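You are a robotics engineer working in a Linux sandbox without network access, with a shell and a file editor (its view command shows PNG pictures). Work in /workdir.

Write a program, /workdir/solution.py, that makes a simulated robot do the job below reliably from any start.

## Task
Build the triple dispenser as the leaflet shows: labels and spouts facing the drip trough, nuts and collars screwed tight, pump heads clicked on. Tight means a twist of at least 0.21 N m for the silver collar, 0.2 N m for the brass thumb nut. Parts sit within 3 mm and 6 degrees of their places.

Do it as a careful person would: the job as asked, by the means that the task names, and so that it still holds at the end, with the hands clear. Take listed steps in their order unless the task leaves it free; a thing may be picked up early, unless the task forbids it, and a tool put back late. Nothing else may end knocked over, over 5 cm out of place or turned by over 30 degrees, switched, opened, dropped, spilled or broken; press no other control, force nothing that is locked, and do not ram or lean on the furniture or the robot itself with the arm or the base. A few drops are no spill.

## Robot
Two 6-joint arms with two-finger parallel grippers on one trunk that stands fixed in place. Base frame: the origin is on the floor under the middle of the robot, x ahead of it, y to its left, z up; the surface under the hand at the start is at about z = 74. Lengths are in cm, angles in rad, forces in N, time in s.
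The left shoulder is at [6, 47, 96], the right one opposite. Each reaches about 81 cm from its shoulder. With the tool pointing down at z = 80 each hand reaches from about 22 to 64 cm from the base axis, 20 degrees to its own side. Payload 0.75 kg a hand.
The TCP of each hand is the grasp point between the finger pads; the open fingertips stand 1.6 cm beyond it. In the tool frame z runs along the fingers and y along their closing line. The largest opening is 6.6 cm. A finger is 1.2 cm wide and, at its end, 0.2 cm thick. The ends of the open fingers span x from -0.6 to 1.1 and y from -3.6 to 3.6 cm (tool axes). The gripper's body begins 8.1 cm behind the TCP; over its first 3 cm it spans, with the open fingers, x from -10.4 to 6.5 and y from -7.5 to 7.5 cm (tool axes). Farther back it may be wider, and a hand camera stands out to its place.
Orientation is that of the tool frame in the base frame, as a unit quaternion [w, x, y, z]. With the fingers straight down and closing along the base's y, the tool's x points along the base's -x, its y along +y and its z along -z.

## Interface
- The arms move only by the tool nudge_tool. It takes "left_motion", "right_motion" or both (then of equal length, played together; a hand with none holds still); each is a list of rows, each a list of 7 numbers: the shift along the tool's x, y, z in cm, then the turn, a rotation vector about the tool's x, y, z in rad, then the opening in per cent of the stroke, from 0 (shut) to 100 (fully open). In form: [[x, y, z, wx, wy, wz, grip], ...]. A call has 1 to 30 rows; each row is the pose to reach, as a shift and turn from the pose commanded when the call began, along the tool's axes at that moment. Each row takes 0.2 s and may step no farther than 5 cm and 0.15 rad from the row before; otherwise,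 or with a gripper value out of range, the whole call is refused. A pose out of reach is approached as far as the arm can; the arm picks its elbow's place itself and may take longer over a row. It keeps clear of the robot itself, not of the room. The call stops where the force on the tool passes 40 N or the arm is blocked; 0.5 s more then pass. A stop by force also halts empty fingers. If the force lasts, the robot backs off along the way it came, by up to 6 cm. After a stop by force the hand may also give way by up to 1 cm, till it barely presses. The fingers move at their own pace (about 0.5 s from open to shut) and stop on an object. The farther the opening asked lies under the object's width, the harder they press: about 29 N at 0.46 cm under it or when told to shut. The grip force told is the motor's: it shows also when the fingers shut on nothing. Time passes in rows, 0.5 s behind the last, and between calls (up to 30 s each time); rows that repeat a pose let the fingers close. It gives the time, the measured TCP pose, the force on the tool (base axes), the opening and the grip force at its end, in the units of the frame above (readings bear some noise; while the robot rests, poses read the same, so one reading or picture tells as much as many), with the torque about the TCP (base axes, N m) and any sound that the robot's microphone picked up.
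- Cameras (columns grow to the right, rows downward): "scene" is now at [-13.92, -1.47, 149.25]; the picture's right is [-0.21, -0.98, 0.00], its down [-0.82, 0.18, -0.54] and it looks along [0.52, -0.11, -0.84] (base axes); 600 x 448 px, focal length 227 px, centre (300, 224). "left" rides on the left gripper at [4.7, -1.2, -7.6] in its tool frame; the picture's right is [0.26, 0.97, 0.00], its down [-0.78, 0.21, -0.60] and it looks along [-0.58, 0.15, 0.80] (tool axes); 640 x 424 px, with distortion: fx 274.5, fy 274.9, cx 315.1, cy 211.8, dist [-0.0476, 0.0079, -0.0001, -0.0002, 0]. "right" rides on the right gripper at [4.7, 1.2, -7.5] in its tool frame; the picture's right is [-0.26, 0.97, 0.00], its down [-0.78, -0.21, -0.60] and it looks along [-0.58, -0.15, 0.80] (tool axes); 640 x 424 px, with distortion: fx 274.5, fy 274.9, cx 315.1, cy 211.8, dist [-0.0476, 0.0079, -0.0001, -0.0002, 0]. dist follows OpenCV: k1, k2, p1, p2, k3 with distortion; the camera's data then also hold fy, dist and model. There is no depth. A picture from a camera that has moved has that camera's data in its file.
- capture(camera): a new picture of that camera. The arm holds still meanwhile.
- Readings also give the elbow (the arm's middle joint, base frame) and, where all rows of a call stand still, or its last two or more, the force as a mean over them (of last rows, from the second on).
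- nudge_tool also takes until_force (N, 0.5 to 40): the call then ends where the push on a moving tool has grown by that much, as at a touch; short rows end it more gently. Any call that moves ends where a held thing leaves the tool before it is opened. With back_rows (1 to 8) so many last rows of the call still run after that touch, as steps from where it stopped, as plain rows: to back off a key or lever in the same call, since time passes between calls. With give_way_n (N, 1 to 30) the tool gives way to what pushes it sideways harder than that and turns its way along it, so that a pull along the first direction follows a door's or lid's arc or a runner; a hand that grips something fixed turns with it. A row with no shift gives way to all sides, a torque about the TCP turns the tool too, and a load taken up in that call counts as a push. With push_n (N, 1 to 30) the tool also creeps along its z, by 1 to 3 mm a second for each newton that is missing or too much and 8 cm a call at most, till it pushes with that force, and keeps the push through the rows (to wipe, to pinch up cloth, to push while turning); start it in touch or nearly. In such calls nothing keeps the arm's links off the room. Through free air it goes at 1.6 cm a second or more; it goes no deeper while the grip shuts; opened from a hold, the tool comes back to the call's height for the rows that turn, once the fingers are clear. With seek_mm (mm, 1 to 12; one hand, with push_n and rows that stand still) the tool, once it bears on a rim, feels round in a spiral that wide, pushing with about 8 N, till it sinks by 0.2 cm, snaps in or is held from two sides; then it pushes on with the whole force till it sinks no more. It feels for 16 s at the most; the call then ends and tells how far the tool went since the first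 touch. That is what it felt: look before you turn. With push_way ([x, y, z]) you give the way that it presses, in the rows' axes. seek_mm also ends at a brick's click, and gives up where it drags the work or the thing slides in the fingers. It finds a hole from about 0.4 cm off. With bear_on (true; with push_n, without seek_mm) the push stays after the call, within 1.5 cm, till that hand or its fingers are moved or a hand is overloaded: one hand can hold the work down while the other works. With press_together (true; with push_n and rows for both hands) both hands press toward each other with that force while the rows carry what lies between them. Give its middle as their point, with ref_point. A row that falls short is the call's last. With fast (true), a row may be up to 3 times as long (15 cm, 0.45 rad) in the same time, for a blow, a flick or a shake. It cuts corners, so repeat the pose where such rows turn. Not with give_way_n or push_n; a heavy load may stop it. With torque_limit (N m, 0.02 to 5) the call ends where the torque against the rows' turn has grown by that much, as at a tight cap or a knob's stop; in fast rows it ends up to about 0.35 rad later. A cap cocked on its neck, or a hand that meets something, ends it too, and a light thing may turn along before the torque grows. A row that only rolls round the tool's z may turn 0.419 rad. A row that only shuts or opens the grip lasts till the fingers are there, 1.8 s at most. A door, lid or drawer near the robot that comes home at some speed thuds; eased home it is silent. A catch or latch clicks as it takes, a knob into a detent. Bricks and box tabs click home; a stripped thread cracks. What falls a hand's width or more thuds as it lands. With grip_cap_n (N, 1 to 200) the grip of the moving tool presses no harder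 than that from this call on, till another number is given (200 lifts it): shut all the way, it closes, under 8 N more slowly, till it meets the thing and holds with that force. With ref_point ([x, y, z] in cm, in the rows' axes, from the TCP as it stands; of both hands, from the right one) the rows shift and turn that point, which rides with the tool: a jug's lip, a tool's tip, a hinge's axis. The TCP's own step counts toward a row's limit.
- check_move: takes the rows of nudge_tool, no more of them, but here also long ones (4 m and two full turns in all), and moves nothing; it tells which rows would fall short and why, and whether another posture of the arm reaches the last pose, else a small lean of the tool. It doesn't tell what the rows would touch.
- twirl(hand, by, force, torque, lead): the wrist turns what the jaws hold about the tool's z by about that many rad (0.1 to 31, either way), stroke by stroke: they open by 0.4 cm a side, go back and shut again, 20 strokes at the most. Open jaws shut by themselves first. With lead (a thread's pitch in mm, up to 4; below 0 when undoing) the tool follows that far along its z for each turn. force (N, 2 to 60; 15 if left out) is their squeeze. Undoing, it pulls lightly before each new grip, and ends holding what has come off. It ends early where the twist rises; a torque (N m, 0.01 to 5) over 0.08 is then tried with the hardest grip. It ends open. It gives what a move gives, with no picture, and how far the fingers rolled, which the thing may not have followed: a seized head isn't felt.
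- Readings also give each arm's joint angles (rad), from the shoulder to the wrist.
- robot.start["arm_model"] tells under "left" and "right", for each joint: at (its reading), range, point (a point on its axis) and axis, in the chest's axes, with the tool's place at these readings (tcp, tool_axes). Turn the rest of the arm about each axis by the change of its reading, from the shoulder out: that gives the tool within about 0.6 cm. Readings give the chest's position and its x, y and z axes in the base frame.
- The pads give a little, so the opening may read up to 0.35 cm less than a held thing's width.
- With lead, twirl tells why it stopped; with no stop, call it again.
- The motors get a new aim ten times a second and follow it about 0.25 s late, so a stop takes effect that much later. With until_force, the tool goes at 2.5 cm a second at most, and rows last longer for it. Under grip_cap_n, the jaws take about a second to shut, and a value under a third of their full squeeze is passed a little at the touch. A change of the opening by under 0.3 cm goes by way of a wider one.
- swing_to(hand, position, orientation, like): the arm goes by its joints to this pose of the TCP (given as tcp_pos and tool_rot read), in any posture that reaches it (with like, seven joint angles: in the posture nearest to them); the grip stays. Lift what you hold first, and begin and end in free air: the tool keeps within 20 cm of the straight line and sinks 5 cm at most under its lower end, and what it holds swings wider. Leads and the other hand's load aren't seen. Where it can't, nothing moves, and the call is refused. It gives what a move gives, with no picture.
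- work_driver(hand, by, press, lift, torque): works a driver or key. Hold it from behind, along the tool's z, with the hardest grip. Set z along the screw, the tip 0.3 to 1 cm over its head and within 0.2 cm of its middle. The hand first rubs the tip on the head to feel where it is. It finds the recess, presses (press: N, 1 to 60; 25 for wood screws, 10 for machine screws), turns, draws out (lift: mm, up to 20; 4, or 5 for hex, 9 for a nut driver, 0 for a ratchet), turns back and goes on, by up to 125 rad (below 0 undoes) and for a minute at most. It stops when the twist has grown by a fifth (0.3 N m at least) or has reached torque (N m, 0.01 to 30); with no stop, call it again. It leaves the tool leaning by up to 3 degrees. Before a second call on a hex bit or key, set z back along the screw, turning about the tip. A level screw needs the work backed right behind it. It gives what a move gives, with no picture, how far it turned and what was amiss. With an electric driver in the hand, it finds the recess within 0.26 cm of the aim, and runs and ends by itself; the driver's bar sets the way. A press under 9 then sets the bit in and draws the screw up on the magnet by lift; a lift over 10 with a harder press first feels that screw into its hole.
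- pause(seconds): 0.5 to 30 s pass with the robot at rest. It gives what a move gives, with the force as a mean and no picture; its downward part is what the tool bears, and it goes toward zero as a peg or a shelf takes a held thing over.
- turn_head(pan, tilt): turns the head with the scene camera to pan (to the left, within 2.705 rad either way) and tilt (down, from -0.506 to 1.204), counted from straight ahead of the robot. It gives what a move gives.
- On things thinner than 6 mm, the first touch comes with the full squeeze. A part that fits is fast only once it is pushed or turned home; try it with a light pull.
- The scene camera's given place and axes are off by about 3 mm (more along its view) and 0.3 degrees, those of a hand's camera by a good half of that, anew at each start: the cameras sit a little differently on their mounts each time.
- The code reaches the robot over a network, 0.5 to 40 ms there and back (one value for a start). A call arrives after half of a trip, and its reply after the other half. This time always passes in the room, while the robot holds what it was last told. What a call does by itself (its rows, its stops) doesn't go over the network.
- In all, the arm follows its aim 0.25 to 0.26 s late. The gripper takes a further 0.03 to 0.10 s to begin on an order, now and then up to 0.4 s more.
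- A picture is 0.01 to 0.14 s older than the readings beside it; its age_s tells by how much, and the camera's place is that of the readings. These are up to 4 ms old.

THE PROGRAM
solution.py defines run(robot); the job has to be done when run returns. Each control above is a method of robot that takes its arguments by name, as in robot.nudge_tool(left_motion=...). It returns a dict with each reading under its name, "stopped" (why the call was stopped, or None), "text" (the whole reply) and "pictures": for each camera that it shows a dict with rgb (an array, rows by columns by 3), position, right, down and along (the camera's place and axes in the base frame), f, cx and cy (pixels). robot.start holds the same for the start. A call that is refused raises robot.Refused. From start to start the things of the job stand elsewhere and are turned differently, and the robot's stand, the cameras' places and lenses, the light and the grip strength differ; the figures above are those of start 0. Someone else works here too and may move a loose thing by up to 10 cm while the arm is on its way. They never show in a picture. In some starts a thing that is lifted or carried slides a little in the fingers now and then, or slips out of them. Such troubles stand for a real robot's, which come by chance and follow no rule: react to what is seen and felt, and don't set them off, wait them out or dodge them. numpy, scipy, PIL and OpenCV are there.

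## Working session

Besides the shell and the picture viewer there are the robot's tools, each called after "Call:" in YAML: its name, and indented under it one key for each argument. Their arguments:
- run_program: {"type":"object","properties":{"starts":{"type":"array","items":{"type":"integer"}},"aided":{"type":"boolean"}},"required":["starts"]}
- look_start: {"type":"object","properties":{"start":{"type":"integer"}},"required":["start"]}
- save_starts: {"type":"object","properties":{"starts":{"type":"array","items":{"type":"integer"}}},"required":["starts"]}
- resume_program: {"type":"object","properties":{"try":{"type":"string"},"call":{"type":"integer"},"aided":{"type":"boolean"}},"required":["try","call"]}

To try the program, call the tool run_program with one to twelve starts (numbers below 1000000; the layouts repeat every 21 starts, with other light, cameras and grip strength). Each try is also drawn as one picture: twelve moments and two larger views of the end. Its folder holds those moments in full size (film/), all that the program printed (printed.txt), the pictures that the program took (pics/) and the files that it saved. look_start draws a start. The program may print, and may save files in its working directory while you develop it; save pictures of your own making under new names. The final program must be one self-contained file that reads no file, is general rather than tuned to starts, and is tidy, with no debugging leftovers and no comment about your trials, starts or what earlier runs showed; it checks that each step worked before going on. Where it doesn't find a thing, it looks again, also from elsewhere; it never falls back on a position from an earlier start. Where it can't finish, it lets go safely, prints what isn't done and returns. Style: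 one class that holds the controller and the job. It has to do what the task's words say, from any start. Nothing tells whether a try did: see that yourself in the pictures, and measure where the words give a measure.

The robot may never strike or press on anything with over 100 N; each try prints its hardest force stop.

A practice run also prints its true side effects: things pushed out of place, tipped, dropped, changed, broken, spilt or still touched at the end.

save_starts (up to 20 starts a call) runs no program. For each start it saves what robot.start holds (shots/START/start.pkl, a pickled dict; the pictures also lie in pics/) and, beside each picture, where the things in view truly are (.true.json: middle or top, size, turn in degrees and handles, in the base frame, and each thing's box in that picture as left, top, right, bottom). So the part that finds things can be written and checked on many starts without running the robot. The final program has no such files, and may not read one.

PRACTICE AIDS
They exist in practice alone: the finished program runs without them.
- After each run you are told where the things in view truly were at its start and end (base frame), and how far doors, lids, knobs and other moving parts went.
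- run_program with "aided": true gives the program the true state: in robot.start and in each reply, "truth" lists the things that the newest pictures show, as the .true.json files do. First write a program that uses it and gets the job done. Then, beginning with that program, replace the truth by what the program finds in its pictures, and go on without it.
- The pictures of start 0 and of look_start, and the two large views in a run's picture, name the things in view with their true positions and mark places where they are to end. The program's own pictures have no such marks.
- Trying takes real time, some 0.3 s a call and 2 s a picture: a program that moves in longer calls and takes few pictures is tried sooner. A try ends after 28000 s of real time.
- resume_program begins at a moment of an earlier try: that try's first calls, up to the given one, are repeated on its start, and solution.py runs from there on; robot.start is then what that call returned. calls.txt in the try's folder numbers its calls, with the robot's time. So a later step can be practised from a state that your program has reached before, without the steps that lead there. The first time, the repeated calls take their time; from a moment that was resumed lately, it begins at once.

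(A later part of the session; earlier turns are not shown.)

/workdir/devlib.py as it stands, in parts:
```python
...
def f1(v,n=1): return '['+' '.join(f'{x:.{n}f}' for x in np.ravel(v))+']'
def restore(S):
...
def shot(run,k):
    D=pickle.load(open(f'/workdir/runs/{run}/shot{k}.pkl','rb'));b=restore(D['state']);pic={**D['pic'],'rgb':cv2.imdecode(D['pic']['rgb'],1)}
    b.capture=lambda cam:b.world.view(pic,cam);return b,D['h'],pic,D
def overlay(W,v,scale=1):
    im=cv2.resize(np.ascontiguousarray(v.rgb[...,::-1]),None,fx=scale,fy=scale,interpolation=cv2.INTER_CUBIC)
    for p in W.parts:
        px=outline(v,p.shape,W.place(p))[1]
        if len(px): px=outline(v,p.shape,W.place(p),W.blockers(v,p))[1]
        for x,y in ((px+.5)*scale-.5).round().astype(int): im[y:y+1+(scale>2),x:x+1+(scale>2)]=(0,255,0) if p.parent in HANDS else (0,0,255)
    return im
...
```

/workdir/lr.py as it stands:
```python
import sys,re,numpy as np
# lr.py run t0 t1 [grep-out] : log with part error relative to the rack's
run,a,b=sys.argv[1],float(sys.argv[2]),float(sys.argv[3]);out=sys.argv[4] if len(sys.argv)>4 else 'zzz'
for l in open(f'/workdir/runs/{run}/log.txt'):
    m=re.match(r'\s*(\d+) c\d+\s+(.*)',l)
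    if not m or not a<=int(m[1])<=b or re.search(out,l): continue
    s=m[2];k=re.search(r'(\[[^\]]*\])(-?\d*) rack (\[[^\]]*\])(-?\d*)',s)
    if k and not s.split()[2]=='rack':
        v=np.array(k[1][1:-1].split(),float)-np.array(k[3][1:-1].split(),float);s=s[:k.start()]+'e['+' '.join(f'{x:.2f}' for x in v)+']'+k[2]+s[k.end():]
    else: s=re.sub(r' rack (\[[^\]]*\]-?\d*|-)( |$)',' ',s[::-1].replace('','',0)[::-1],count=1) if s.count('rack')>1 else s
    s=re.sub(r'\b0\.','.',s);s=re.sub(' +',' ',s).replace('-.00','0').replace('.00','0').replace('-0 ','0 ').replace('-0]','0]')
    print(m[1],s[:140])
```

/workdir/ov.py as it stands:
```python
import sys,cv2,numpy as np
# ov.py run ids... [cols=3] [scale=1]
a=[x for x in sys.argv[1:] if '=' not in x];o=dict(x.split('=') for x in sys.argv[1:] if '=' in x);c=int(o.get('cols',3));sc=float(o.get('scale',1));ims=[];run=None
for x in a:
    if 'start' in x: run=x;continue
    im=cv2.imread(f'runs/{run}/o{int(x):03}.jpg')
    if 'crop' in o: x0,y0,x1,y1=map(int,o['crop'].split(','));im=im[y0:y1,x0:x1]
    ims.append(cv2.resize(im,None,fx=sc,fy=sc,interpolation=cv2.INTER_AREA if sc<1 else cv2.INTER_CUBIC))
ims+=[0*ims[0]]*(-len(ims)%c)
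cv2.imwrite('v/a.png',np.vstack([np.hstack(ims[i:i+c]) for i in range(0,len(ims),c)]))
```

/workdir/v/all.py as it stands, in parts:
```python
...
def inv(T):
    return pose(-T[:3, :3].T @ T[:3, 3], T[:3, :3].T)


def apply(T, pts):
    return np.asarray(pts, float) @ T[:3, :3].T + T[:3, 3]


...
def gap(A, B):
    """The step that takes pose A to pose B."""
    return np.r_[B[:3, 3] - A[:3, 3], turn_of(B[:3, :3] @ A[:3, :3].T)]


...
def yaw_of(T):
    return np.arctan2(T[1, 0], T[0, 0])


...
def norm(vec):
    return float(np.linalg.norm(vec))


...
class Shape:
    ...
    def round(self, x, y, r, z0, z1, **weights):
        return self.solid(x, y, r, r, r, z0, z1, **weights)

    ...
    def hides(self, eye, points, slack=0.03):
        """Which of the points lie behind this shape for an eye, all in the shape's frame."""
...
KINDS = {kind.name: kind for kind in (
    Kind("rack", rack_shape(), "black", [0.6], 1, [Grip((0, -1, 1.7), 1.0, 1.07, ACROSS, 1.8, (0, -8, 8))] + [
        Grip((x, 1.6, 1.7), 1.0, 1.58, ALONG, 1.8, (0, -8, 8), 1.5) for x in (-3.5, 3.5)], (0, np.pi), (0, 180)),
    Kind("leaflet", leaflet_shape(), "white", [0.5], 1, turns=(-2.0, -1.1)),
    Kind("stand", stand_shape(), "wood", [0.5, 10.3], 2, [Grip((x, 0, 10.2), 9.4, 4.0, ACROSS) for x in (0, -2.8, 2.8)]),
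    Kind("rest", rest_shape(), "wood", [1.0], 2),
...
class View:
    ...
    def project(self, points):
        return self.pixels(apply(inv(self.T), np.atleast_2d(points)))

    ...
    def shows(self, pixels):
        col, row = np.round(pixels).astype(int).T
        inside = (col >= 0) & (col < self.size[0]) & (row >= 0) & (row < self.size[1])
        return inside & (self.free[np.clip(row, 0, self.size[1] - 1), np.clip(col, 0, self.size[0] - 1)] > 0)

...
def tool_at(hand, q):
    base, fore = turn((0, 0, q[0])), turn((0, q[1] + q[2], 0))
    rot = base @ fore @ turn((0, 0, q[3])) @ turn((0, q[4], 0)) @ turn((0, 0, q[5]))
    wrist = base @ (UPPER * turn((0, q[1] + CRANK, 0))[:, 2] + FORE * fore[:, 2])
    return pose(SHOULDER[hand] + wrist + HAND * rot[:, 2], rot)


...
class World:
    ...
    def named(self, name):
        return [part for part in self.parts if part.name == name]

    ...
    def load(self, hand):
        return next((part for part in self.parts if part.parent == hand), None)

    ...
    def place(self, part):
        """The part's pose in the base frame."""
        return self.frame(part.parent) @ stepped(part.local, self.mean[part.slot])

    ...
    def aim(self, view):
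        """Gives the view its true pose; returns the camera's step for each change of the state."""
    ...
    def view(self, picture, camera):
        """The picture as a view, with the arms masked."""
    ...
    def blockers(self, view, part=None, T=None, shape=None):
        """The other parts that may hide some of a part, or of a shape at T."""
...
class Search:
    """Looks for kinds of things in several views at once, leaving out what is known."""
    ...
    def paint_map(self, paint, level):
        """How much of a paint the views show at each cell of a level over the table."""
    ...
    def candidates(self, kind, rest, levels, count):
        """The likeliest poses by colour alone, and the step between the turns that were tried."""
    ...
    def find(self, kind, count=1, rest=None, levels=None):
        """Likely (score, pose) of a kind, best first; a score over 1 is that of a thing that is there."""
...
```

```bash
cd /workdir && python3 lr.py 018_start24 415 470 "width" | head -14; ls runs/018_start24/o0[6-8]* | tr '\n' ' ' | sed 's/runs.018_start24.//g'; python3 ov.py 018_start24 65 66 67 86 87 88 cols=3 scale=0.8
```

```text
416 #60 l conditioner e[-.03 .01 -.05]0
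416 == fit body wash
426 #61 r body wash e[.12 .14 -.03]-89
426 label body wash [.0 .0 -4.4 -3.9] True
426 grasp body wash left 14 0 .7 [56.2 9.4 74.0]
435 #62 l body wash e[.10 .13 -.03]0
437 #63 l body wash e[.10 .12 -.03]1
443 in [.21 0 .56]
452 #64 r body wash e[-.12 .05 .08]-3 [-.37 .16 2.44][.1 1.2 1.9]
452 #65 l body wash e[-.21 -.53 .06]-2 [-.44 -.42 2.42][-2.3 1.2 2.7]
460 #66 r body wash e[-.04 0 .14]-3 [.14 .21 1.79][.1 .1 -.5]
460 #67 l body wash e[-.25 .60 .18]-3 [-.06 .82 1.84][3.3 .7 .0]
464 #68 l body wash e[-.05 .10 .10]-3 [.14 -.09 1.76][-.6 -.5 -.2]
o060.jpg o061.jpg o062.jpg o063.jpg o064.jpg o065.jpg o066.jpg o067.jpg o068.jpg o069.jpg o070.jpg o071.jpg o072.jpg o073.jpg o074.jpg o075.jpg o076.jpg o077.jpg o078.jpg o079.jpg o080.jpg o081.jpg o082.jpg o083.jpg o084.jpg o085.jpg o086.jpg o087.jpg o088.jpg o089.jpg 
```

View /workdir/v/a.png

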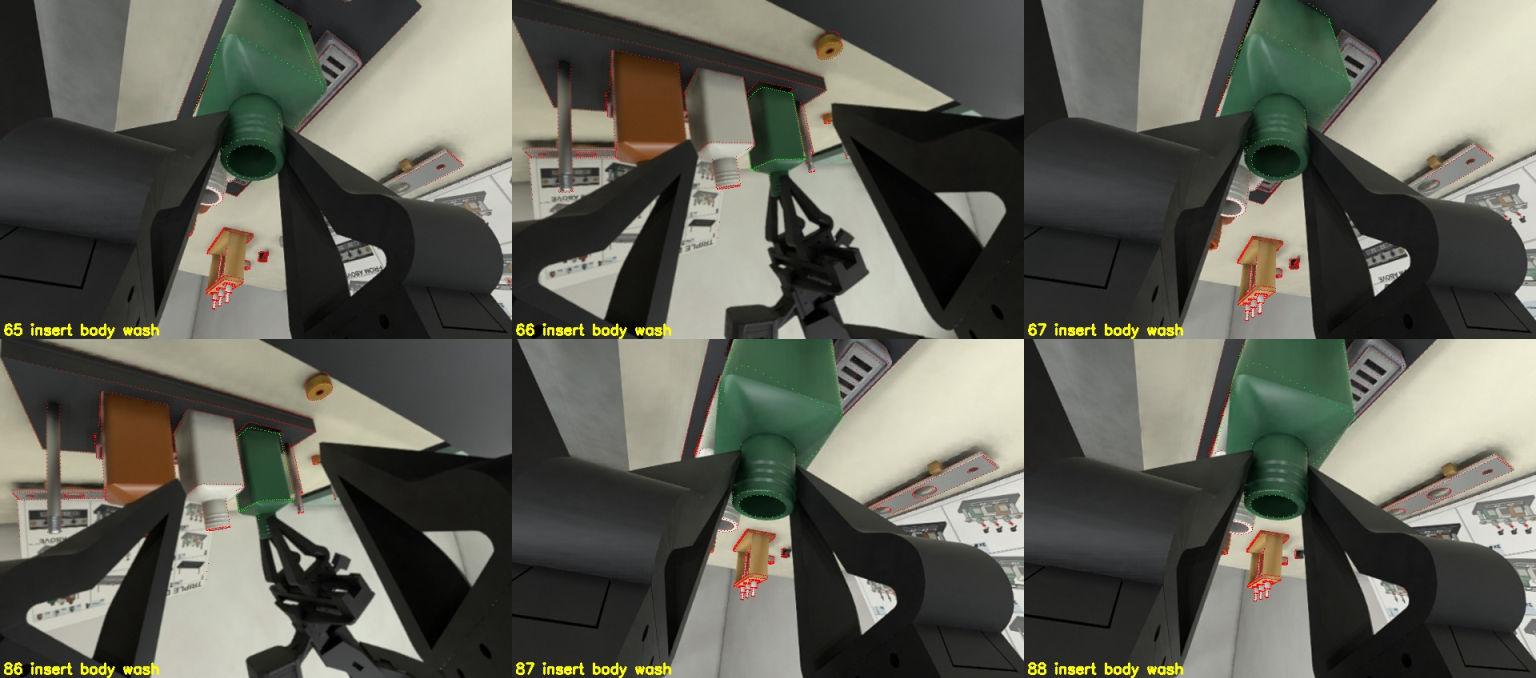

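```bash
cd /workdir && for r in 29 21; do echo "--- $r"; t=$(grep "== fit head" runs/018_start$r/log.txt | sed -n "$([ $r = 29 ] && echo 3 || echo 1)p" | awk '{print $1}'); python3 lr.py 018_start$r $t $((t+$([ $r = 29 ] && echo 100 || echo 48))) "width|== "; done; python3 - <<'E'
import pickle
D=pickle.load(open('/workdir/runs/018_start24/shot87.pkl','rb'));print([t for t in D['truth'] if 'body' in t['name']])
E
```

```text
--- 29
1742 #267 r head - rack [.23 0 .06]-1
1742 grasp head right 7 0 .3 [38.6 -31.5 74.0]
1748 #268 r head e[-.10 -.15 -.11]-1
1751 #269 r head e[-.10 -.14 -.11]-1
1758 in [.23 0 .37]
1771 lower 1.70 [-.02 .21 1.89][.3 -.1 -.0] F [0 2 2]
1771 #270 l head e[.27 -.10 -.01]1 [.11 .15 1.96][1.0 -2.2 .9]
1771 #271 r head e[.06 .08 .05]0 [-.08 .21 1.92][1.3 -.2 -.4]
1778 #272 l head e[.01 -.03 -.06]0 [.08 .10 2.51][.2 -.2 -.0]
1778 #273 r head e[-.05 -.02 .03]1 [.02 .11 2.59][.3 .4 .1]
1785 #274 r head e[-.08 .04 .14]0 [-.10 -.04 1.61][-.1 .8 -.1]
1792 lower .35 [.04 .03 .28][.1 -.1 -.1] F [0 0 0]
1794 ! unt=21.66029855365288 /4 heard: snap F [0 -1 6] M0.03
1795 lower -.35 [-.04 .19 .18][.4 -.2 -.0] F [-2 -3 -5] TOUCH [0 -1 6]
1797 ! gri=200 /3 heard: pop F [1 2 -1] M-.01
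1799 #275 r head e[.06 .01 -.03]0
--- 21
1917 #294 l rack [-.01 -.29 .04]0 h .06
1917 #295 r None None rack [-.02 -.29 .04]0 h .05
1917 grasp head right 0 0 .0 [33.0 -50.9 74.0]
1924 #296 r head e[-.10 .26 -.06]1
1928 #297 r head e[-.09 .27 -.06]1
1936 in [-.22 0 .18]
1942 #298 l head e[-.27 .32 .06]12 [-.26 -.22 2.41][-.9 -1.8 -.5]
1942 #299 r head e[-.01 .06 -.02]13 [-.08 -.47 2.33][-.1 .2 .3]
1946 #300 l head e[.10 .01 -.14]14 [.07 -.07 1.31][-.7 -.8 -.3]
1946 #301 r head e[.08 -.12 -.22]14 [.08 -.18 1.22][-1.2 -1.4 -.2]
1950 #302 r head e[.11 -.10 -.25]13 [.01 .03 1.40][1.2 2.8 -.4]
1960 lower .35 [0 .10 .36][-.2 .2 .2] F [0 1 2]
1962 ! unt=16.040695270652122 /4 heard: snap F [0 0 10] M00
1963 lower -.35 [.10 0 -.30][-.1 .1 .1] F [-1 -1 3] TOUCH [0 0 10]
[{'name': 'body wash bottle', 'centre': [34.2, 0.3, 82.8], 'size': [5.2, 5.2, 12.6], 'yaw': 102.0, 'tilt': 2, 'foot_top_z': [76.4, 89.2]}]
```

```bash
cd /workdir && grep -h "heard" runs/018_*/log.txt | sed 's/.*heard: \([a-z ,]*\).*/\1/' | sort | uniq -c; grep -n "heard: [^s]" runs/018_*/log.txt | cut -c1-140; python3 ov.py 018_start21 297 298 299 300 cols=2
```

```text
      2 pop 
     17 snap 
runs/018_start27/log.txt:569: 1840 c1135      ! gri=200 /3  heard: pop F [-2 -3 -0] M-0.03
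runs/018_start29/log.txt:553: 1797 c1141      ! gri=200 /3  heard: pop F [1 2 -1] M-0.01
```

View /workdir/v/a.png

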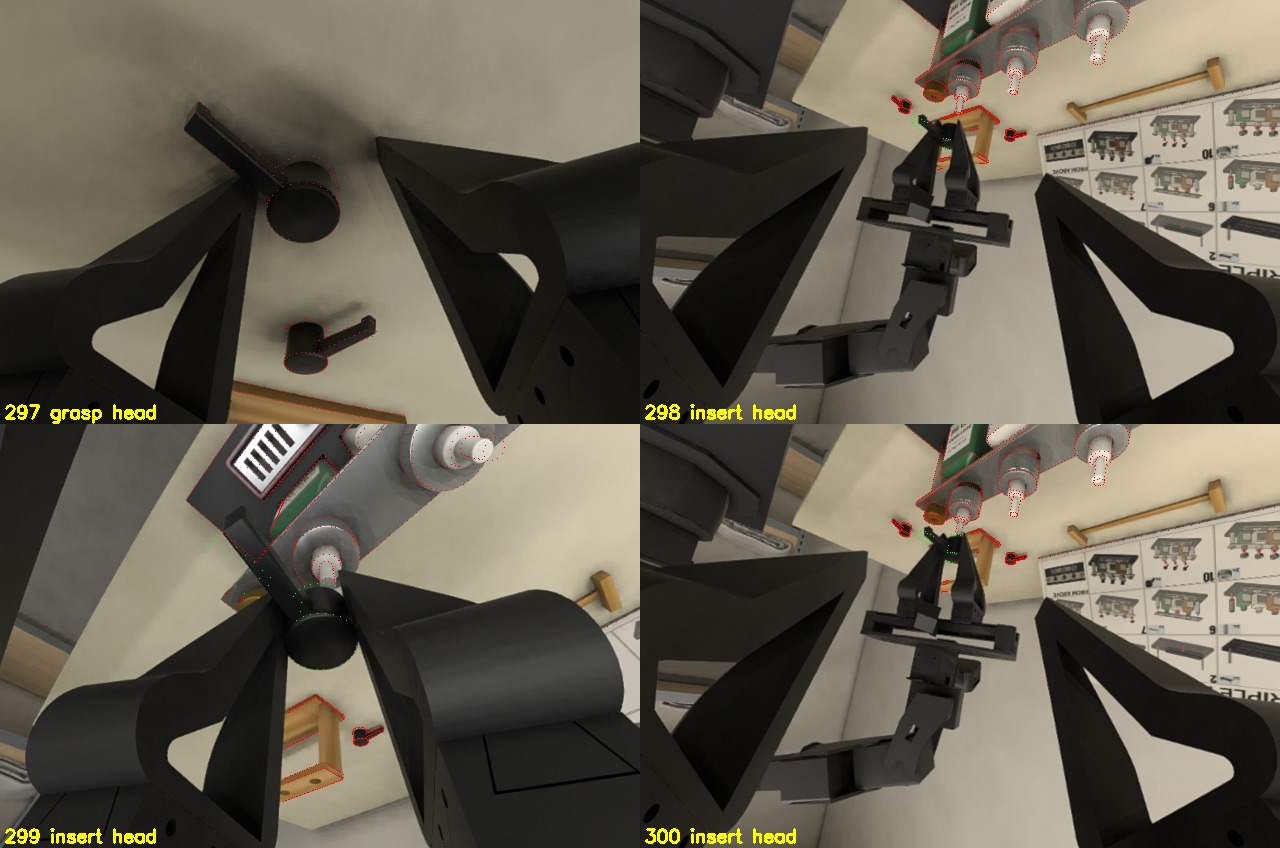

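```bash
cd /workdir && cat > pl.py <<'E'
from devlib import *
run,a,b=sys.argv[1],float(sys.argv[2]),float(sys.argv[3])
P=pickle.load(open(f'runs/{run}/plays.pkl','rb'))
for p in P:
    if a<=p['t']<=b:
        T0,T1=tool_at(p['h'],p['q0']),tool_at(p['h'],p['q'])
        print(f"{p['t']:.0f}",p['h'][0],'>'.join(x for x in p['fn'][-4:] if x not in('drive','play')),len(p['aims']),'dcmd',f1(1000*(p['aims'][-1]-p['a0']),0),'dq',f1(1000*(p['q']-p['q0']),0),'dx',f1(gap(T0,T1)[:3],2),'F',f1(p['f'],0),'A'*p['adrift'],(p['stop'] or '')[:20])
E
python3 pl.py 018_start21 1924 1937; echo; grep -h "  in \[" runs/018_*/log.txt | sed 's/.*in \[//;s/\]//' | python3 -c "
import sys,numpy as np
A=np.array([l.split() for l in sys.stdin if len(l.split())==3],float);print(len(A),np.percentile(A[:,0],[0,2,10,50,90,98,100]))"
```

```text
1924 r grasp>travel>follow 21 dcmd [-1178 -514 1551 10 -955 -36] dq [-1177 -545 1542 11 -955 -36] dx [-1.39 -50.93 -14.67] F [-1 1 1]  
1927 r grasp>sink>follow 8 dcmd [2 123 -4 -23 -113 23] dq [-5 117 -7 -19 -105 21] dx [0.15 -0.38 -3.08] F [-0 0 10]  
1928 r sink>relax>relax 1 dcmd [-4 6 8 2 7 -0] dq [1 1 0 -4 -2 5] dx [0.01 -0.01 -0.03] F [1 1 17]  
1929 r settle>sink>follow 3 dcmd [1 -10 -18 8 0 -12] dq [0 -1 0 0 0 0] dx [-0.01 0.01 0.02] F [-3 -0 10]  
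1930 r sink>relax>relax 1 dcmd [0 10 18 -12 -2 17] dq [0 0 1 0 -1 3] dx [-0.02 0.01 -0.01] F [3 0 11]  
1931 r grasp>settle>trim 1 dcmd [0 -0 1 15 -42 -20] dq [0 -2 10 -2 -23 6] dx [0.06 -0.02 -0.06] F [-6 -0 22]  
1932 r grasp>settle>trim 1 dcmd [0 -2 10 -1 -20 1] dq [-2 -3 6 2 -14 -13] dx [0.05 -0.05 0.00] F [-6 -1 27]  
1932 r grasp>settle>trim 1 dcmd [-2 -2 6 8 -11 -9] dq [-3 -4 6 5 -10 -7] dx [-0.01 -0.03 0.03] F [-7 -1 31]  
1933 r grasp>settle>trim 1 dcmd [-3 -4 6 9 -10 -11] dq [-9 -3 6 34 -9 -45] dx [-0.01 0.01 0.01] F [-5 -2 27]  
1934 r grasp>grasp>set_grip>set_grip 3 dcmd [0 0 0 0 0 0] dq [16 -3 8 -5 -2 21] dx [-0.23 0.43 -0.03] F [-8 3 31]  
1936 r grasp>rise>follow 5 dcmd [7 -144 3 -5 161 13] dq [4 -110 7 -11 134 16] dx [-0.89 0.23 2.77] F [0 0 -3]  

208 [-0.22   -0.0058  0.15    0.27    0.36    0.47    0.54  ]
```

```bash
cd /workdir && python3 lr.py 018_start26 640 760 | awk '/fit bar/{f=1} f' | head -24; python3 ov.py 018_start26 $(grep -A3 "grasp bar" runs/018_start26/log.txt | grep -o "#[0-9]*" | tr -d '#' | head -4) cols=2
```

```text
675 == fit bar
675 grasp bar right 35 2 4.3 [68.7 -15.3 75.4]
683 #98 r bar e[-.08 -.06 -.09]-0
685 #99 r bar e[-.08 -.06 -.09]-0
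688 width 4.01 32.7
689 TROUBLE the bar was not caught
692 == fit bar
692 grasp bar right 35 2 4.3 [68.7 -15.4 75.4]
694 #100 r bar e[-.23 -.04 -.09]0
697 #101 r bar e[-.23 -.04 -.09]0
702 TROUBLE the fingers do not get around the bar
705 == fit bar
705 grasp bar right 35 2 4.3 [68.6 -15.3 75.4]
707 #102 r bar e[-.24 -.02 -.09]1
710 #103 r bar e[-.24 -.03 -.09]1
711 width 4.04 33.1
713 TROUBLE the bar was not caught
714 == fit bar
714 grasp bar right 35 2 4.3 [68.6 -15.3 75.4]
716 #104 r bar e[-.21 .02 -.09]1
719 #105 r bar e[-.21 .01 -.09]1
721 width 3.96 32.9
722 TROUBLE the bar was not caught
724 == fit bar
```

View /workdir/v/a.png

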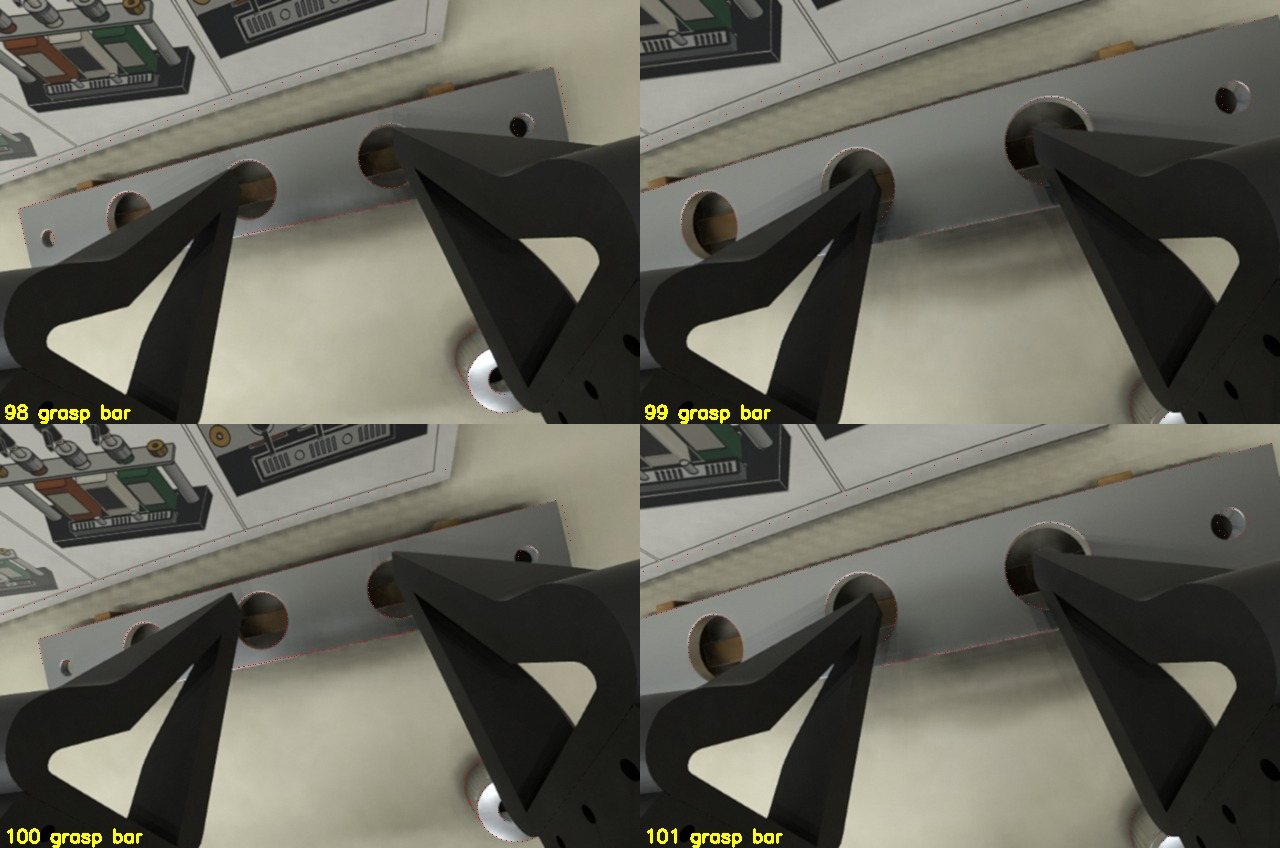

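```bash
cd /workdir && python3 lr.py 018_start30 235 300 | head -30; python3 ov.py 018_start30 $(grep -A2 "seek trough" runs/018_start30/log.txt | grep -c zzz >/dev/null; grep "NOT SEEN" runs/018_start30/log.txt | grep -o "#[0-9]*" | tr -d '#' | head -2) cols=2; python3 - <<'E'
import cv2,numpy as np
from devlib import *
import re
k=int(re.findall(r'#(\d+) . NOT SEEN',open('runs/018_start30/log.txt').read())[0])
ims=[]
for j in (k-3,k-2,k-1,k):
    b,h,pic,D=shot('018_start30',j);ims.append(overlay(b.world,b.world.view(pic,h)))
    print(j,[t for t in D['truth'] if 'trough' in t['name']])
cv2.imwrite('v/a.png',np.vstack([np.hstack(ims[:2]),np.hstack(ims[2:])]))
E
```

```text
235 == seek trough
248 found [45.3 55.4 74.0] [.48 .88 0]0
248 == fit trough
248 grasp trough left 14 2 1.2 [45.3 55.4 74.0]
253 #35 l NOT SEEN trough e[.09 .70 -.03]0
253 TROUBLE the trough is not where it should be
255 == seek trough
268 found [45.2 55.1 74.0] [.38 .65 0]1
268 == fit trough
268 grasp trough left 14 2 1.2 [45.2 55.1 74.0]
273 #39 l NOT SEEN trough e[.01 .46 -.03]1
273 TROUBLE the trough is not where it should be
275 == seek trough
288 found [45.0 54.6 74.0] [.19 .10 0]1
288 == fit trough
288 grasp trough left 14 2 1.2 [45.0 54.6 74.0]
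293 #43 l NOT SEEN trough e[-.17 -.10 -.03]1
293 TROUBLE the trough is not where it should be
296 == seek trough
28 [{'name': 'drip trough', 'centre': [44.8, 54.5, 75.8], 'size': [20.0, 3.6, 2.6], 'yaw': 72.0, 'tilt': 90, 'foot_top_z': [74.0, 77.6]}]
29 [{'name': 'drip trough', 'centre': [44.8, 54.5, 75.8], 'size': [20.0, 3.6, 2.6], 'yaw': 72.0, 'tilt': 90, 'foot_top_z': [74.0, 77.6]}]
30 [{'name': 'drip trough', 'centre': [44.8, 54.5, 75.8], 'size': [20.0, 3.6, 2.6], 'yaw': 72.0, 'tilt': 90, 'foot_top_z': [74.0, 77.6]}]
31 [{'name': 'drip trough', 'centre': [44.8, 54.5, 75.8], 'size': [20.0, 3.6, 2.6], 'yaw': 72.0, 'tilt': 90, 'foot_top_z': [74.0, 77.6]}]
```

View /workdir/v/a.png

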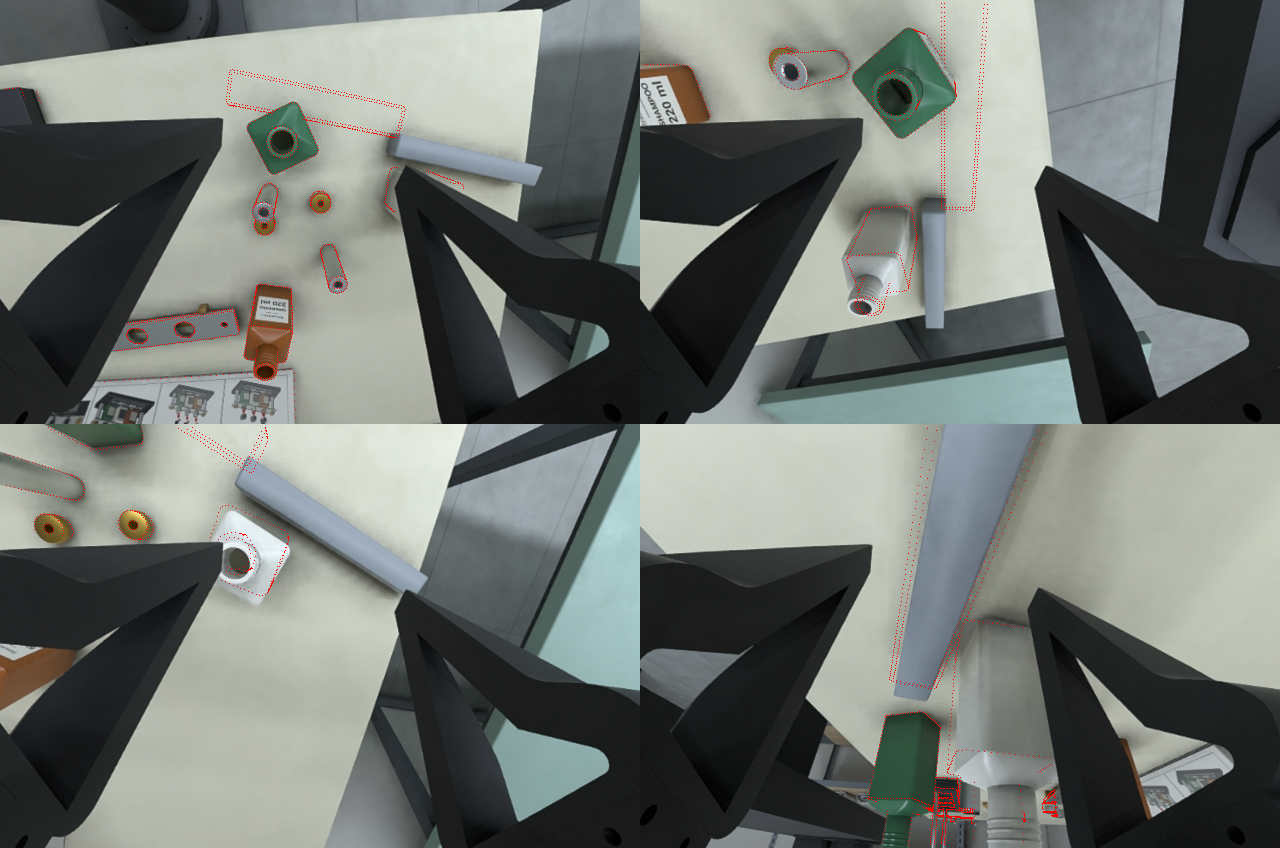

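```bash
cd /workdir && for r in 21 23 30; do t=$(grep "slipped" runs/018_start$r/log.txt | head -1 | awk '{print $1}'); echo "--- $r"; python3 lr.py 018_start$r $((t-22)) $((t+16)) "width|==" | cut -c1-110; python3 pl.py 018_start$r $((t-7)) $((t)) | cut -c1-40,80-200; done
```

```text
--- 21
576 lower -.70 -.04 F [4 -4 -2] TOUCH [2 -1 6]
580 down sleeve [45.2 -5.7 74.0]
580 grasp sleeve right 0 0 .0 [45.2 -5.7 74.0]
589 #88 r sleeve e[-.01 .02 -.02]
593 #89 r sleeve e[-.04 .03 -.02]
596 TROUBLE the sleeve slipped from the fingers
593 r grasp>sink>follow 8 dcmd [-3 20 79 [-0.08 -0.44 -3.70] F [1 1 2]  
594 r grasp>grasp>set_grip>set_grip 3 dc[-0.06 -0.01 -0.09] F [-2 -3 3]  
--- 23
968 lower -.25 .12 F [-4 4 2]
970 lower -.70 .07 F [-3 4 4]
974 down nut [47.7 -3.4 74.0]
974 grasp nut right 7 0 .3 [47.7 -3.4 74.0]
983 #122 r nut - rack [-.36 .46 .05]0
986 #123 r nut - rack [-.35 .46 .05]0
989 TROUBLE the nut slipped from the fingers
983 r grasp>travel>follow 14 dcmd [-30 1700 -366 769 497] dx [23.08 18.21 -19.69] F [-1 -1 1]  
986 r grasp>sink>follow 8 dcmd [7 69 -16.31 -0.01 -3.52] F [-1 0 1]  
988 r grasp>grasp>set_grip>set_grip 3 dc [-0.01 -0.03 -0.10] F [-5 -7 3]  
--- 30
191 #25 r rack [.44 .20 .02]0
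191 dragged [37.3 -9.6] -91
191 grasp trough left 7 1 .8 [37.2 49.8 74.0]
195 #26 l trough e[-.03 .36 -.02]1
197 #27 l trough e[-.04 .35 -.02]0
205 in [.25 0 .52]
213 ! /25 stopped in row 10 (left hand): the held thing left the tool; the commanded pose is now the measured 
213 TROUBLE the trough slipped from the fingers
228 found [45.3 55.4 74.0] [.45 .89 0]1
228 grasp trough left 14 2 1.2 [45.3 55.4 74.0]
210 r travel>park>follow 15 dcmd [-1107 6 462 187] dx [-9.00 -41.53 18.64] F [2 -1 -2]  
```

```bash
cd /workdir && t=$(grep "slipped" runs/018_start23/log.txt | head -1 | awk '{print $1}'); python3 lr.py 018_start23 $((t+16)) $((t+420)) "width|==|#.*rack rack| r rack" | cut -c1-120 | head -64
```

```text
1008 found [44.2 .1 74.0] -
1008 grasp nut right 14 0 .7 [44.2 .1 74.0]
1020 #126 r nut - rack [-.38 .45 .05]0
1023 #127 r nut - rack [-.38 .45 .05]0
1029 in [.31 0 1.22]
1039 #128 l nut - rack [-.39 .44 .05]0 [.02 -.11 2.41][.3 -.5 -.0]
1039 #129 r nut - rack [-.42 .46 .06]0 [.07 -.13 2.01][.6 .0 -.0]
1045 #130 l nut - rack [-.37 .46 .05]0 [-.09 -.01 1.68][.2 .2 -.0]
1045 #131 r nut - rack [-.40 .46 .06]0 [.02 -.01 1.56][.1 .1 -.0]
1048 lower .79 [.01 -.14 .81][-.1 -.1 .0] F [0 0 1]
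1049 lower .43 [0 -.02 .45][.2 -.2 -.0] F [1 0 0]
1053 #132 r nut - rack [-.38 .46 .06]0
1059 #133 l rack [-.38 .44 .06]0 h .77
1059 #134 r None None rack [-.39 .46 .06]0 h .77
1063 #135 r rack [-.36 .49 .06]0 h .77
1071 ! tor=.18 /14 F [0 -1 0] M-.03
1071 rolled 5.49 sum 5.5 in [.11 .04 1.78] > [-.06 .02 1.68] w 2.5
1076 #136 r rack [-.60 .41 .05]1 h .47
1085 ! tor=.18 /14 F [-1 0 1] M00
1085 rolled 5.50 sum 11.0 in [.15 .13 1.56] > [.06 .03 1.57] w 2.45
1090 #137 r rack [-.58 .49 .05]1 h .13
1098 ! tor=.18 /14 F [0 0 0] M0.03
1098 rolled 5.49 sum 16.5 in [.09 .11 1.73] > [-.03 -.06 1.78] w 2.42
1103 #138 r rack [-.90 .41 .05]1 h -.11
1112 ! tor=.18 /14 F [-1 0 0] M00
1112 rolled 5.50 sum 22.0 in [.09 .04 2.04] > [.03 -.12 2.05] w 2.45
1116 #139 r rack [-.92 .38 .05]1 h -.13
1122 ! tor=.18 /14 F [0 0 5] M-.01
1122 rolled 5.49 sum 27.5 in [.04 .06 20] > [-.07 -.12 1.96] w 2.44
1128 #140 r rack [-.81 .41 .05]1 h -.15
1134 ! tor=.18 /14 F [0 0 1] M-.02
1134 rolled 5.50 sum 33.0 in [-.01 0 1.87] > [-.06 -.07 1.84] w 2.47
1138 #141 r rack [-.84 .37 .05]1 h -.15
1151 ! tor=.18 /29 F [1 1 2] M0.01
1151 rolled 5.49 sum 38.5 in [.12 -.03 1.87] > [.15 -.05 1.82] w 2.42
1157 #142 r rack [-.93 .47 .05]1 h -.16
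1169 ! tor=.18 /29 F [0 -1 1] M-.02
1169 rolled 5.50 sum 44.0 in [-.07 -.01 1.83] > [.02 -.10 1.81] w 2.49
1174 #143 r rack [-1.01 .36 .05]1 h -.16
1183 ! tor=.27 /14 F [-2 2 2] M00
1183 rolled .70 sum 44.7 in [-.07 .04 1.86] > [-.06 .14 1.83] w 2.43
1186 #144 r rack [-.64 .47 .05]0 h -.17
1193 ! tor=.22 /14 F [0 0 1] M-.01
1193 rolled .70 sum 45.4 in [.04 .07 1.87] > [.09 .19 1.90] w 2.42
1196 #145 r rack [-.94 .39 .05]1 h -.18
1205 ! tor=.18 /29 F [0 0 0] M00
1205 rolled 5.50 sum 50.9 in [.04 -.02 1.92] > [.05 -.10 1.95] w 2.45
1210 #146 r rack [-.67 .47 .05]1 h -.18
1215 ! tor=.27 /14 F [0 3 0] M0.04
1215 rolled .69 sum 51.5 in [.07 -.02 1.94] > [.12 .05 1.96] w 2.49
1217 #147 r rack [-.52 .50 .05]0 h -.19
1224 ! tor=.22 /14 F [0 0 0] M-.02
1224 rolled .69 sum 52.2 in [.11 .10 1.94] > [.11 .06 1.94] w 2.45
1227 #148 r rack [-.79 .41 .05]1 h -.20
1239 ! tor=.18 /29 F [1 1 1] M-.02
1239 rolled 5.50 sum 57.7 in [.02 -.01 2.06] > [0 -.09 2.02] w 2.45
1244 #149 r rack [-.93 .48 .05]2 h -.21
1254 ! tor=.27 /15 F [2 2 -1] M0.01
1254 rolled .69 sum 58.4 in [.05 .04 1.92] > [.02 .04 1.88] w 2.48
1255 #150 r rack [-.54 .56 .05]0 h -.21
1260 ! tor=.22 /14 F [2 0 0] M-.01
1260 rolled .70 sum 59.1 in [.12 -.01 1.94] > [.12 .03 1.99] w 2.47
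1263 #151 r rack [-.72 .46 .05]1 h -.22
1275 ! tor=.18 /29 F [0 1 0] M00
```

```bash
cd /workdir && python3 ov.py 018_start23 126 129 134 136 138 143 cols=3 scale=0.8; python3 - <<'E'
import pickle
for k in (134,135,136,137,138,139,143):
    D=pickle.load(open(f'/workdir/runs/018_start23/shot{k}.pkl','rb'));print(k,[(t['name'][:6],t['centre'],t['yaw'],t['tilt']) for t in D['truth'] if 'nut' in t['name'] or 'rack' in t['name'] or 'bar' in t['name']])
E
```

```text
134 [('dispen', [33.4, -6.9, 80.2], -90.0, 0), ('lock b', [35.7, -7.0, 85.0], -90.0, 0)]
135 [('dispen', [33.4, -6.9, 80.2], -90.0, 0), ('lock b', [35.7, -7.0, 85.0], -90.0, 0)]
136 [('dispen', [33.4, -6.9, 80.2], -90.0, 0), ('lock b', [35.7, -7.0, 85.0], -90.0, 0)]
137 [('dispen', [33.4, -6.9, 80.2], -90.0, 0), ('lock b', [35.7, -7.0, 85.0], -90.0, 0)]
138 [('dispen', [33.4, -6.9, 80.2], -90.0, 0), ('lock b', [35.7, -7.0, 85.0], -90.0, 0)]
139 [('dispen', [33.4, -6.9, 80.2], -90.0, 0), ('lock b', [35.7, -7.0, 85.0], -90.0, 0)]
143 [('dispen', [33.4, -7.0, 80.2], -90.0, 0), ('lock b', [35.6, -7.1, 85.0], -90.0, 0)]
```

View /workdir/v/a.png

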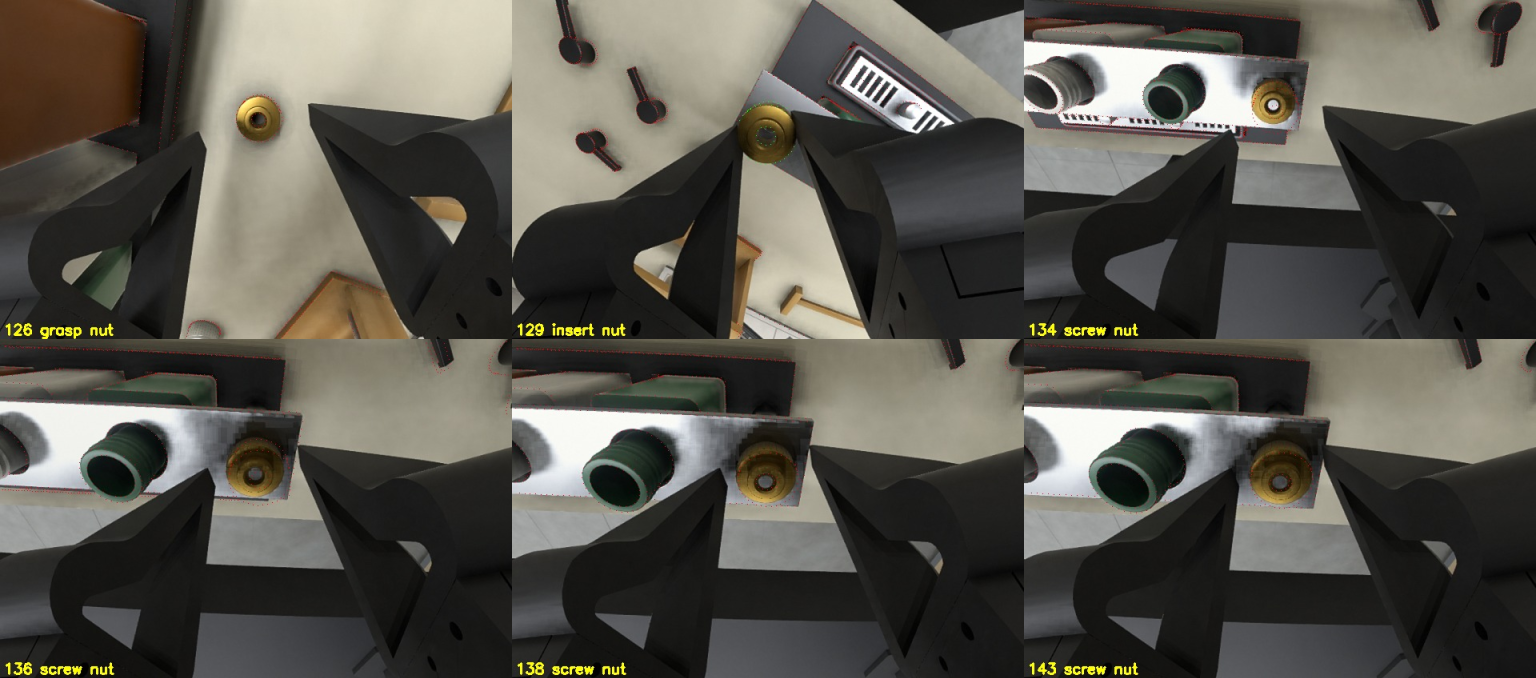

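```bash
cd /workdir && cat > t48.py <<'E'
from devlib import *
run=sys.argv[1];name=sys.argv[2]
b,h,pic,D=shot(run,14);W=b.world
st=sorted(glob.glob(f'runs/{run}/state*.pkl'),key=lambda f:int(f.split('state')[1][:-4]))[0];W=restore(pickle.load(open(st,'rb'))).world
views=[]
for k in range(1,14):
    b2,h,pic,D=shot(run,k);v=b2.world.view(pic,h);views.append(v)
for v in views: W.aim(v)
s=Search(W,views,without=W.named(name));K=KINDS[name]
print([(round(c,2),f1(T[:2,3]),round(np.degrees(yaw_of(T)))) for c,T in s.candidates(K,np.eye(4),K.levels,4)[0]]);print([(round(c,2),f1(T[:2,3]),round(np.degrees(yaw_of(T)))) for c,T in s.find(K,1)])
print([(p.name,f1(W.place(p)[:2,3],0)) for p in W.parts])
m=s.paint_map(K.paint,K.levels[0]);m=cv2.resize((255*m[::-1,::-1]).astype(np.uint8),(640,424));m=np.dstack([m]*3)
cv2.imwrite('v/a.png',np.vstack([np.hstack([overlay(W,views[1]),overlay(W,views[2])]),np.hstack([overlay(W,views[8]),m])]))
E
python3 t48.py 018_start22 trough; grep -n "40 N\|force on" runs/018_start27/log.txt | head -3 | cut -c1-200
```

```text
[(np.float32(0.76), '[25.5 56.1]', 94), (np.float32(0.68), '[25.5 49.5]', 94), (np.float32(0.68), '[25.8 40.0]', 94), (np.float32(0.67), '[25.8 46.0]', 94)]
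[(np.float64(0.45), '[25.3 56.1]', 93), (np.float64(0.44), '[25.1 49.9]', 90), (np.float64(0.43), '[25.7 40.0]', 91), (np.float64(0.37), '[25.4 45.8]', 92)]
[('rack', '[52 4]'), ('leaflet', '[74 5]'), ('stand', '[52 -25]'), ('pump', '[52 -31]'), ('pump', '[52 -25]'), ('pump', '[53 -20]'), ('shampoo', '[44 28]'), ('body wash', '[35 22]'), ('grid', '[36 -24]'), ('bar', '[67 7]'), ('rest', '[67 7]'), ('nut', '[41 5]'), ('nut', '[40 12]'), ('conditioner', '[60 37]'), ('head', '[45 -17]'), ('head', '[42 -27]'), ('head', '[71 -21]'), ('sleeve', '[34 33]'), ('sleeve', '[50 31]'), ('collar', '[53 -39]'), ('collar', '[40 -2]'), ('collar', '[37 -9]')]
132:  470 c274      ! unt=14.0 /5 stopped in row 5 (right hand): the force on the tool changed by as much as was asked; the commanded pose now lies on the row's line, as far along as the tool got F [-
259:  909 c543      ! gri=200 /3 stopped in row 1 (left hand): the force on the tool passed its limit at 40 N (the readings are from after the stop); the commanded pose is now the measured one F [-1 -
260:  909 c543   NEW nudge_tool stops so far: 1, the hardest at 40 N
```

View /workdir/v/a.png

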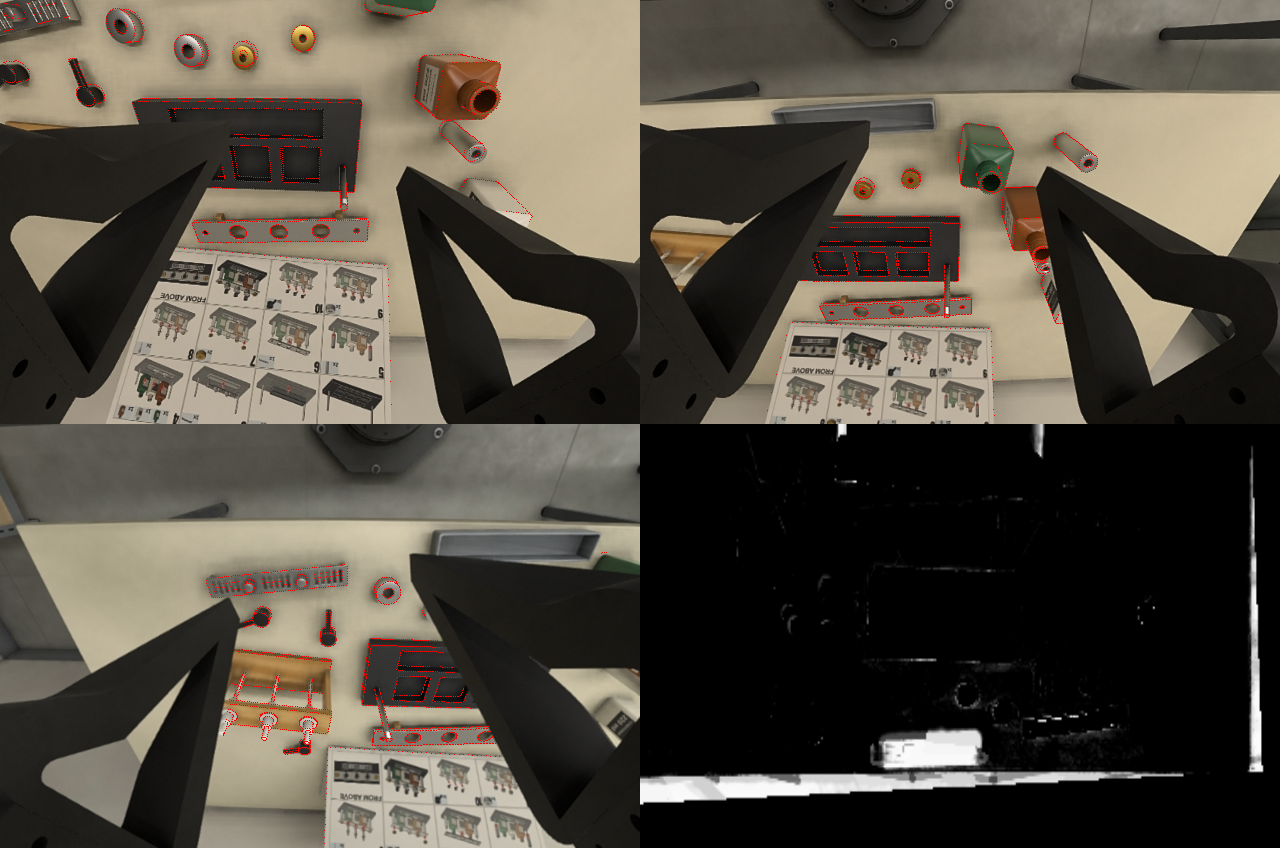

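```bash
cd /workdir && cat > t49.py <<'E'
from devlib import *
rows=[]
for n in range(21,32):
    run=f'018_start{n}'
    st=sorted(glob.glob(f'runs/{run}/state*.pkl'),key=lambda f:int(f.split('state')[1][:-4]))[0];W=restore(pickle.load(open(st,'rb'))).world
    views=[]
    for k in range(2,14):
        b2,h,pic,D=shot(run,k);views.append(b2.world.view(pic,h))
    col=[]
    for p in W.named('nut')+W.named('collar'):
        c=apply(W.place(p),(0,0,.7));o=[]
        for v in views:
            px=v.project(c);d=c-v.T[:3,3]
            if v.shows(px+[[-14,-14],[14,14],[14,-14],[-14,14]]).all() and not any(s.hides(apply(inv(T),v.T[:3,3]),apply(inv(T),c[None]))[0] for s,T in W.blockers(v,p)): o.append((norm(d)*(1+abs(-d[2]/norm(d)-.8)),v,px[0]))
        _,v,px=min(o,key=lambda a:a[0]);col.append(cv2.resize(cv2.getRectSubPix(v.rgb[...,::-1].copy(),(44,44),tuple(px)),(110,110),interpolation=cv2.INTER_CUBIC))
    rows.append(np.vstack(col))
cv2.imwrite('v/a.png',np.hstack(rows))
E
python3 t49.py; python3 lr.py 018_start27 890 925 | cut -c1-130
```

```text
892 #124 l rack [-.11 .02 .04]0 h .04
892 #125 r None None rack [-.11 .02 .04]0 h .04
892 == fit nut
892 grasp nut left 7 0 .3 [28.0 40.3 74.0]
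899 #126 l nut - rack [-.11 .02 .04]-0
902 #127 l nut - rack [-.11 .02 .04]-0
909 ! gri=200 /3 stopped in row 1 (left hand): the force on the tool passed its limit at 40 N (the readings are from after the sto
909 NEW nudge_tool stops so far: 1, the hardest at 40 N
909 width 2.71 .3
911 in [.03 0 .78]
923 lower 20 [.08 -.14 2.26][-.4 -.4 .0] F [2 -2 2]
923 #128 r nut - rack [-.10 .02 .04]0 [.07 -.03 2.58][-.9 -.7 .0]
923 #129 l nut - rack [-.14 .05 .04]0 [.03 -.05 2.48][3.3 1.9 -.0]Traceback (most recent call last):
  File "/workdir/t49.py", line 15, in <module>
    _,v,px=min(o,key=lambda a:a[0]);col.append(cv2.resize(cv2.getRectSubPix(v.rgb[...,::-1].copy(),(44,44),tuple(px)),(110,110),interpolation=cv2.INTER_CUBIC))
           ~~~^^^^^^^^^^^^^^^^^^^^^
ValueError: min() iterable argument is empty
```

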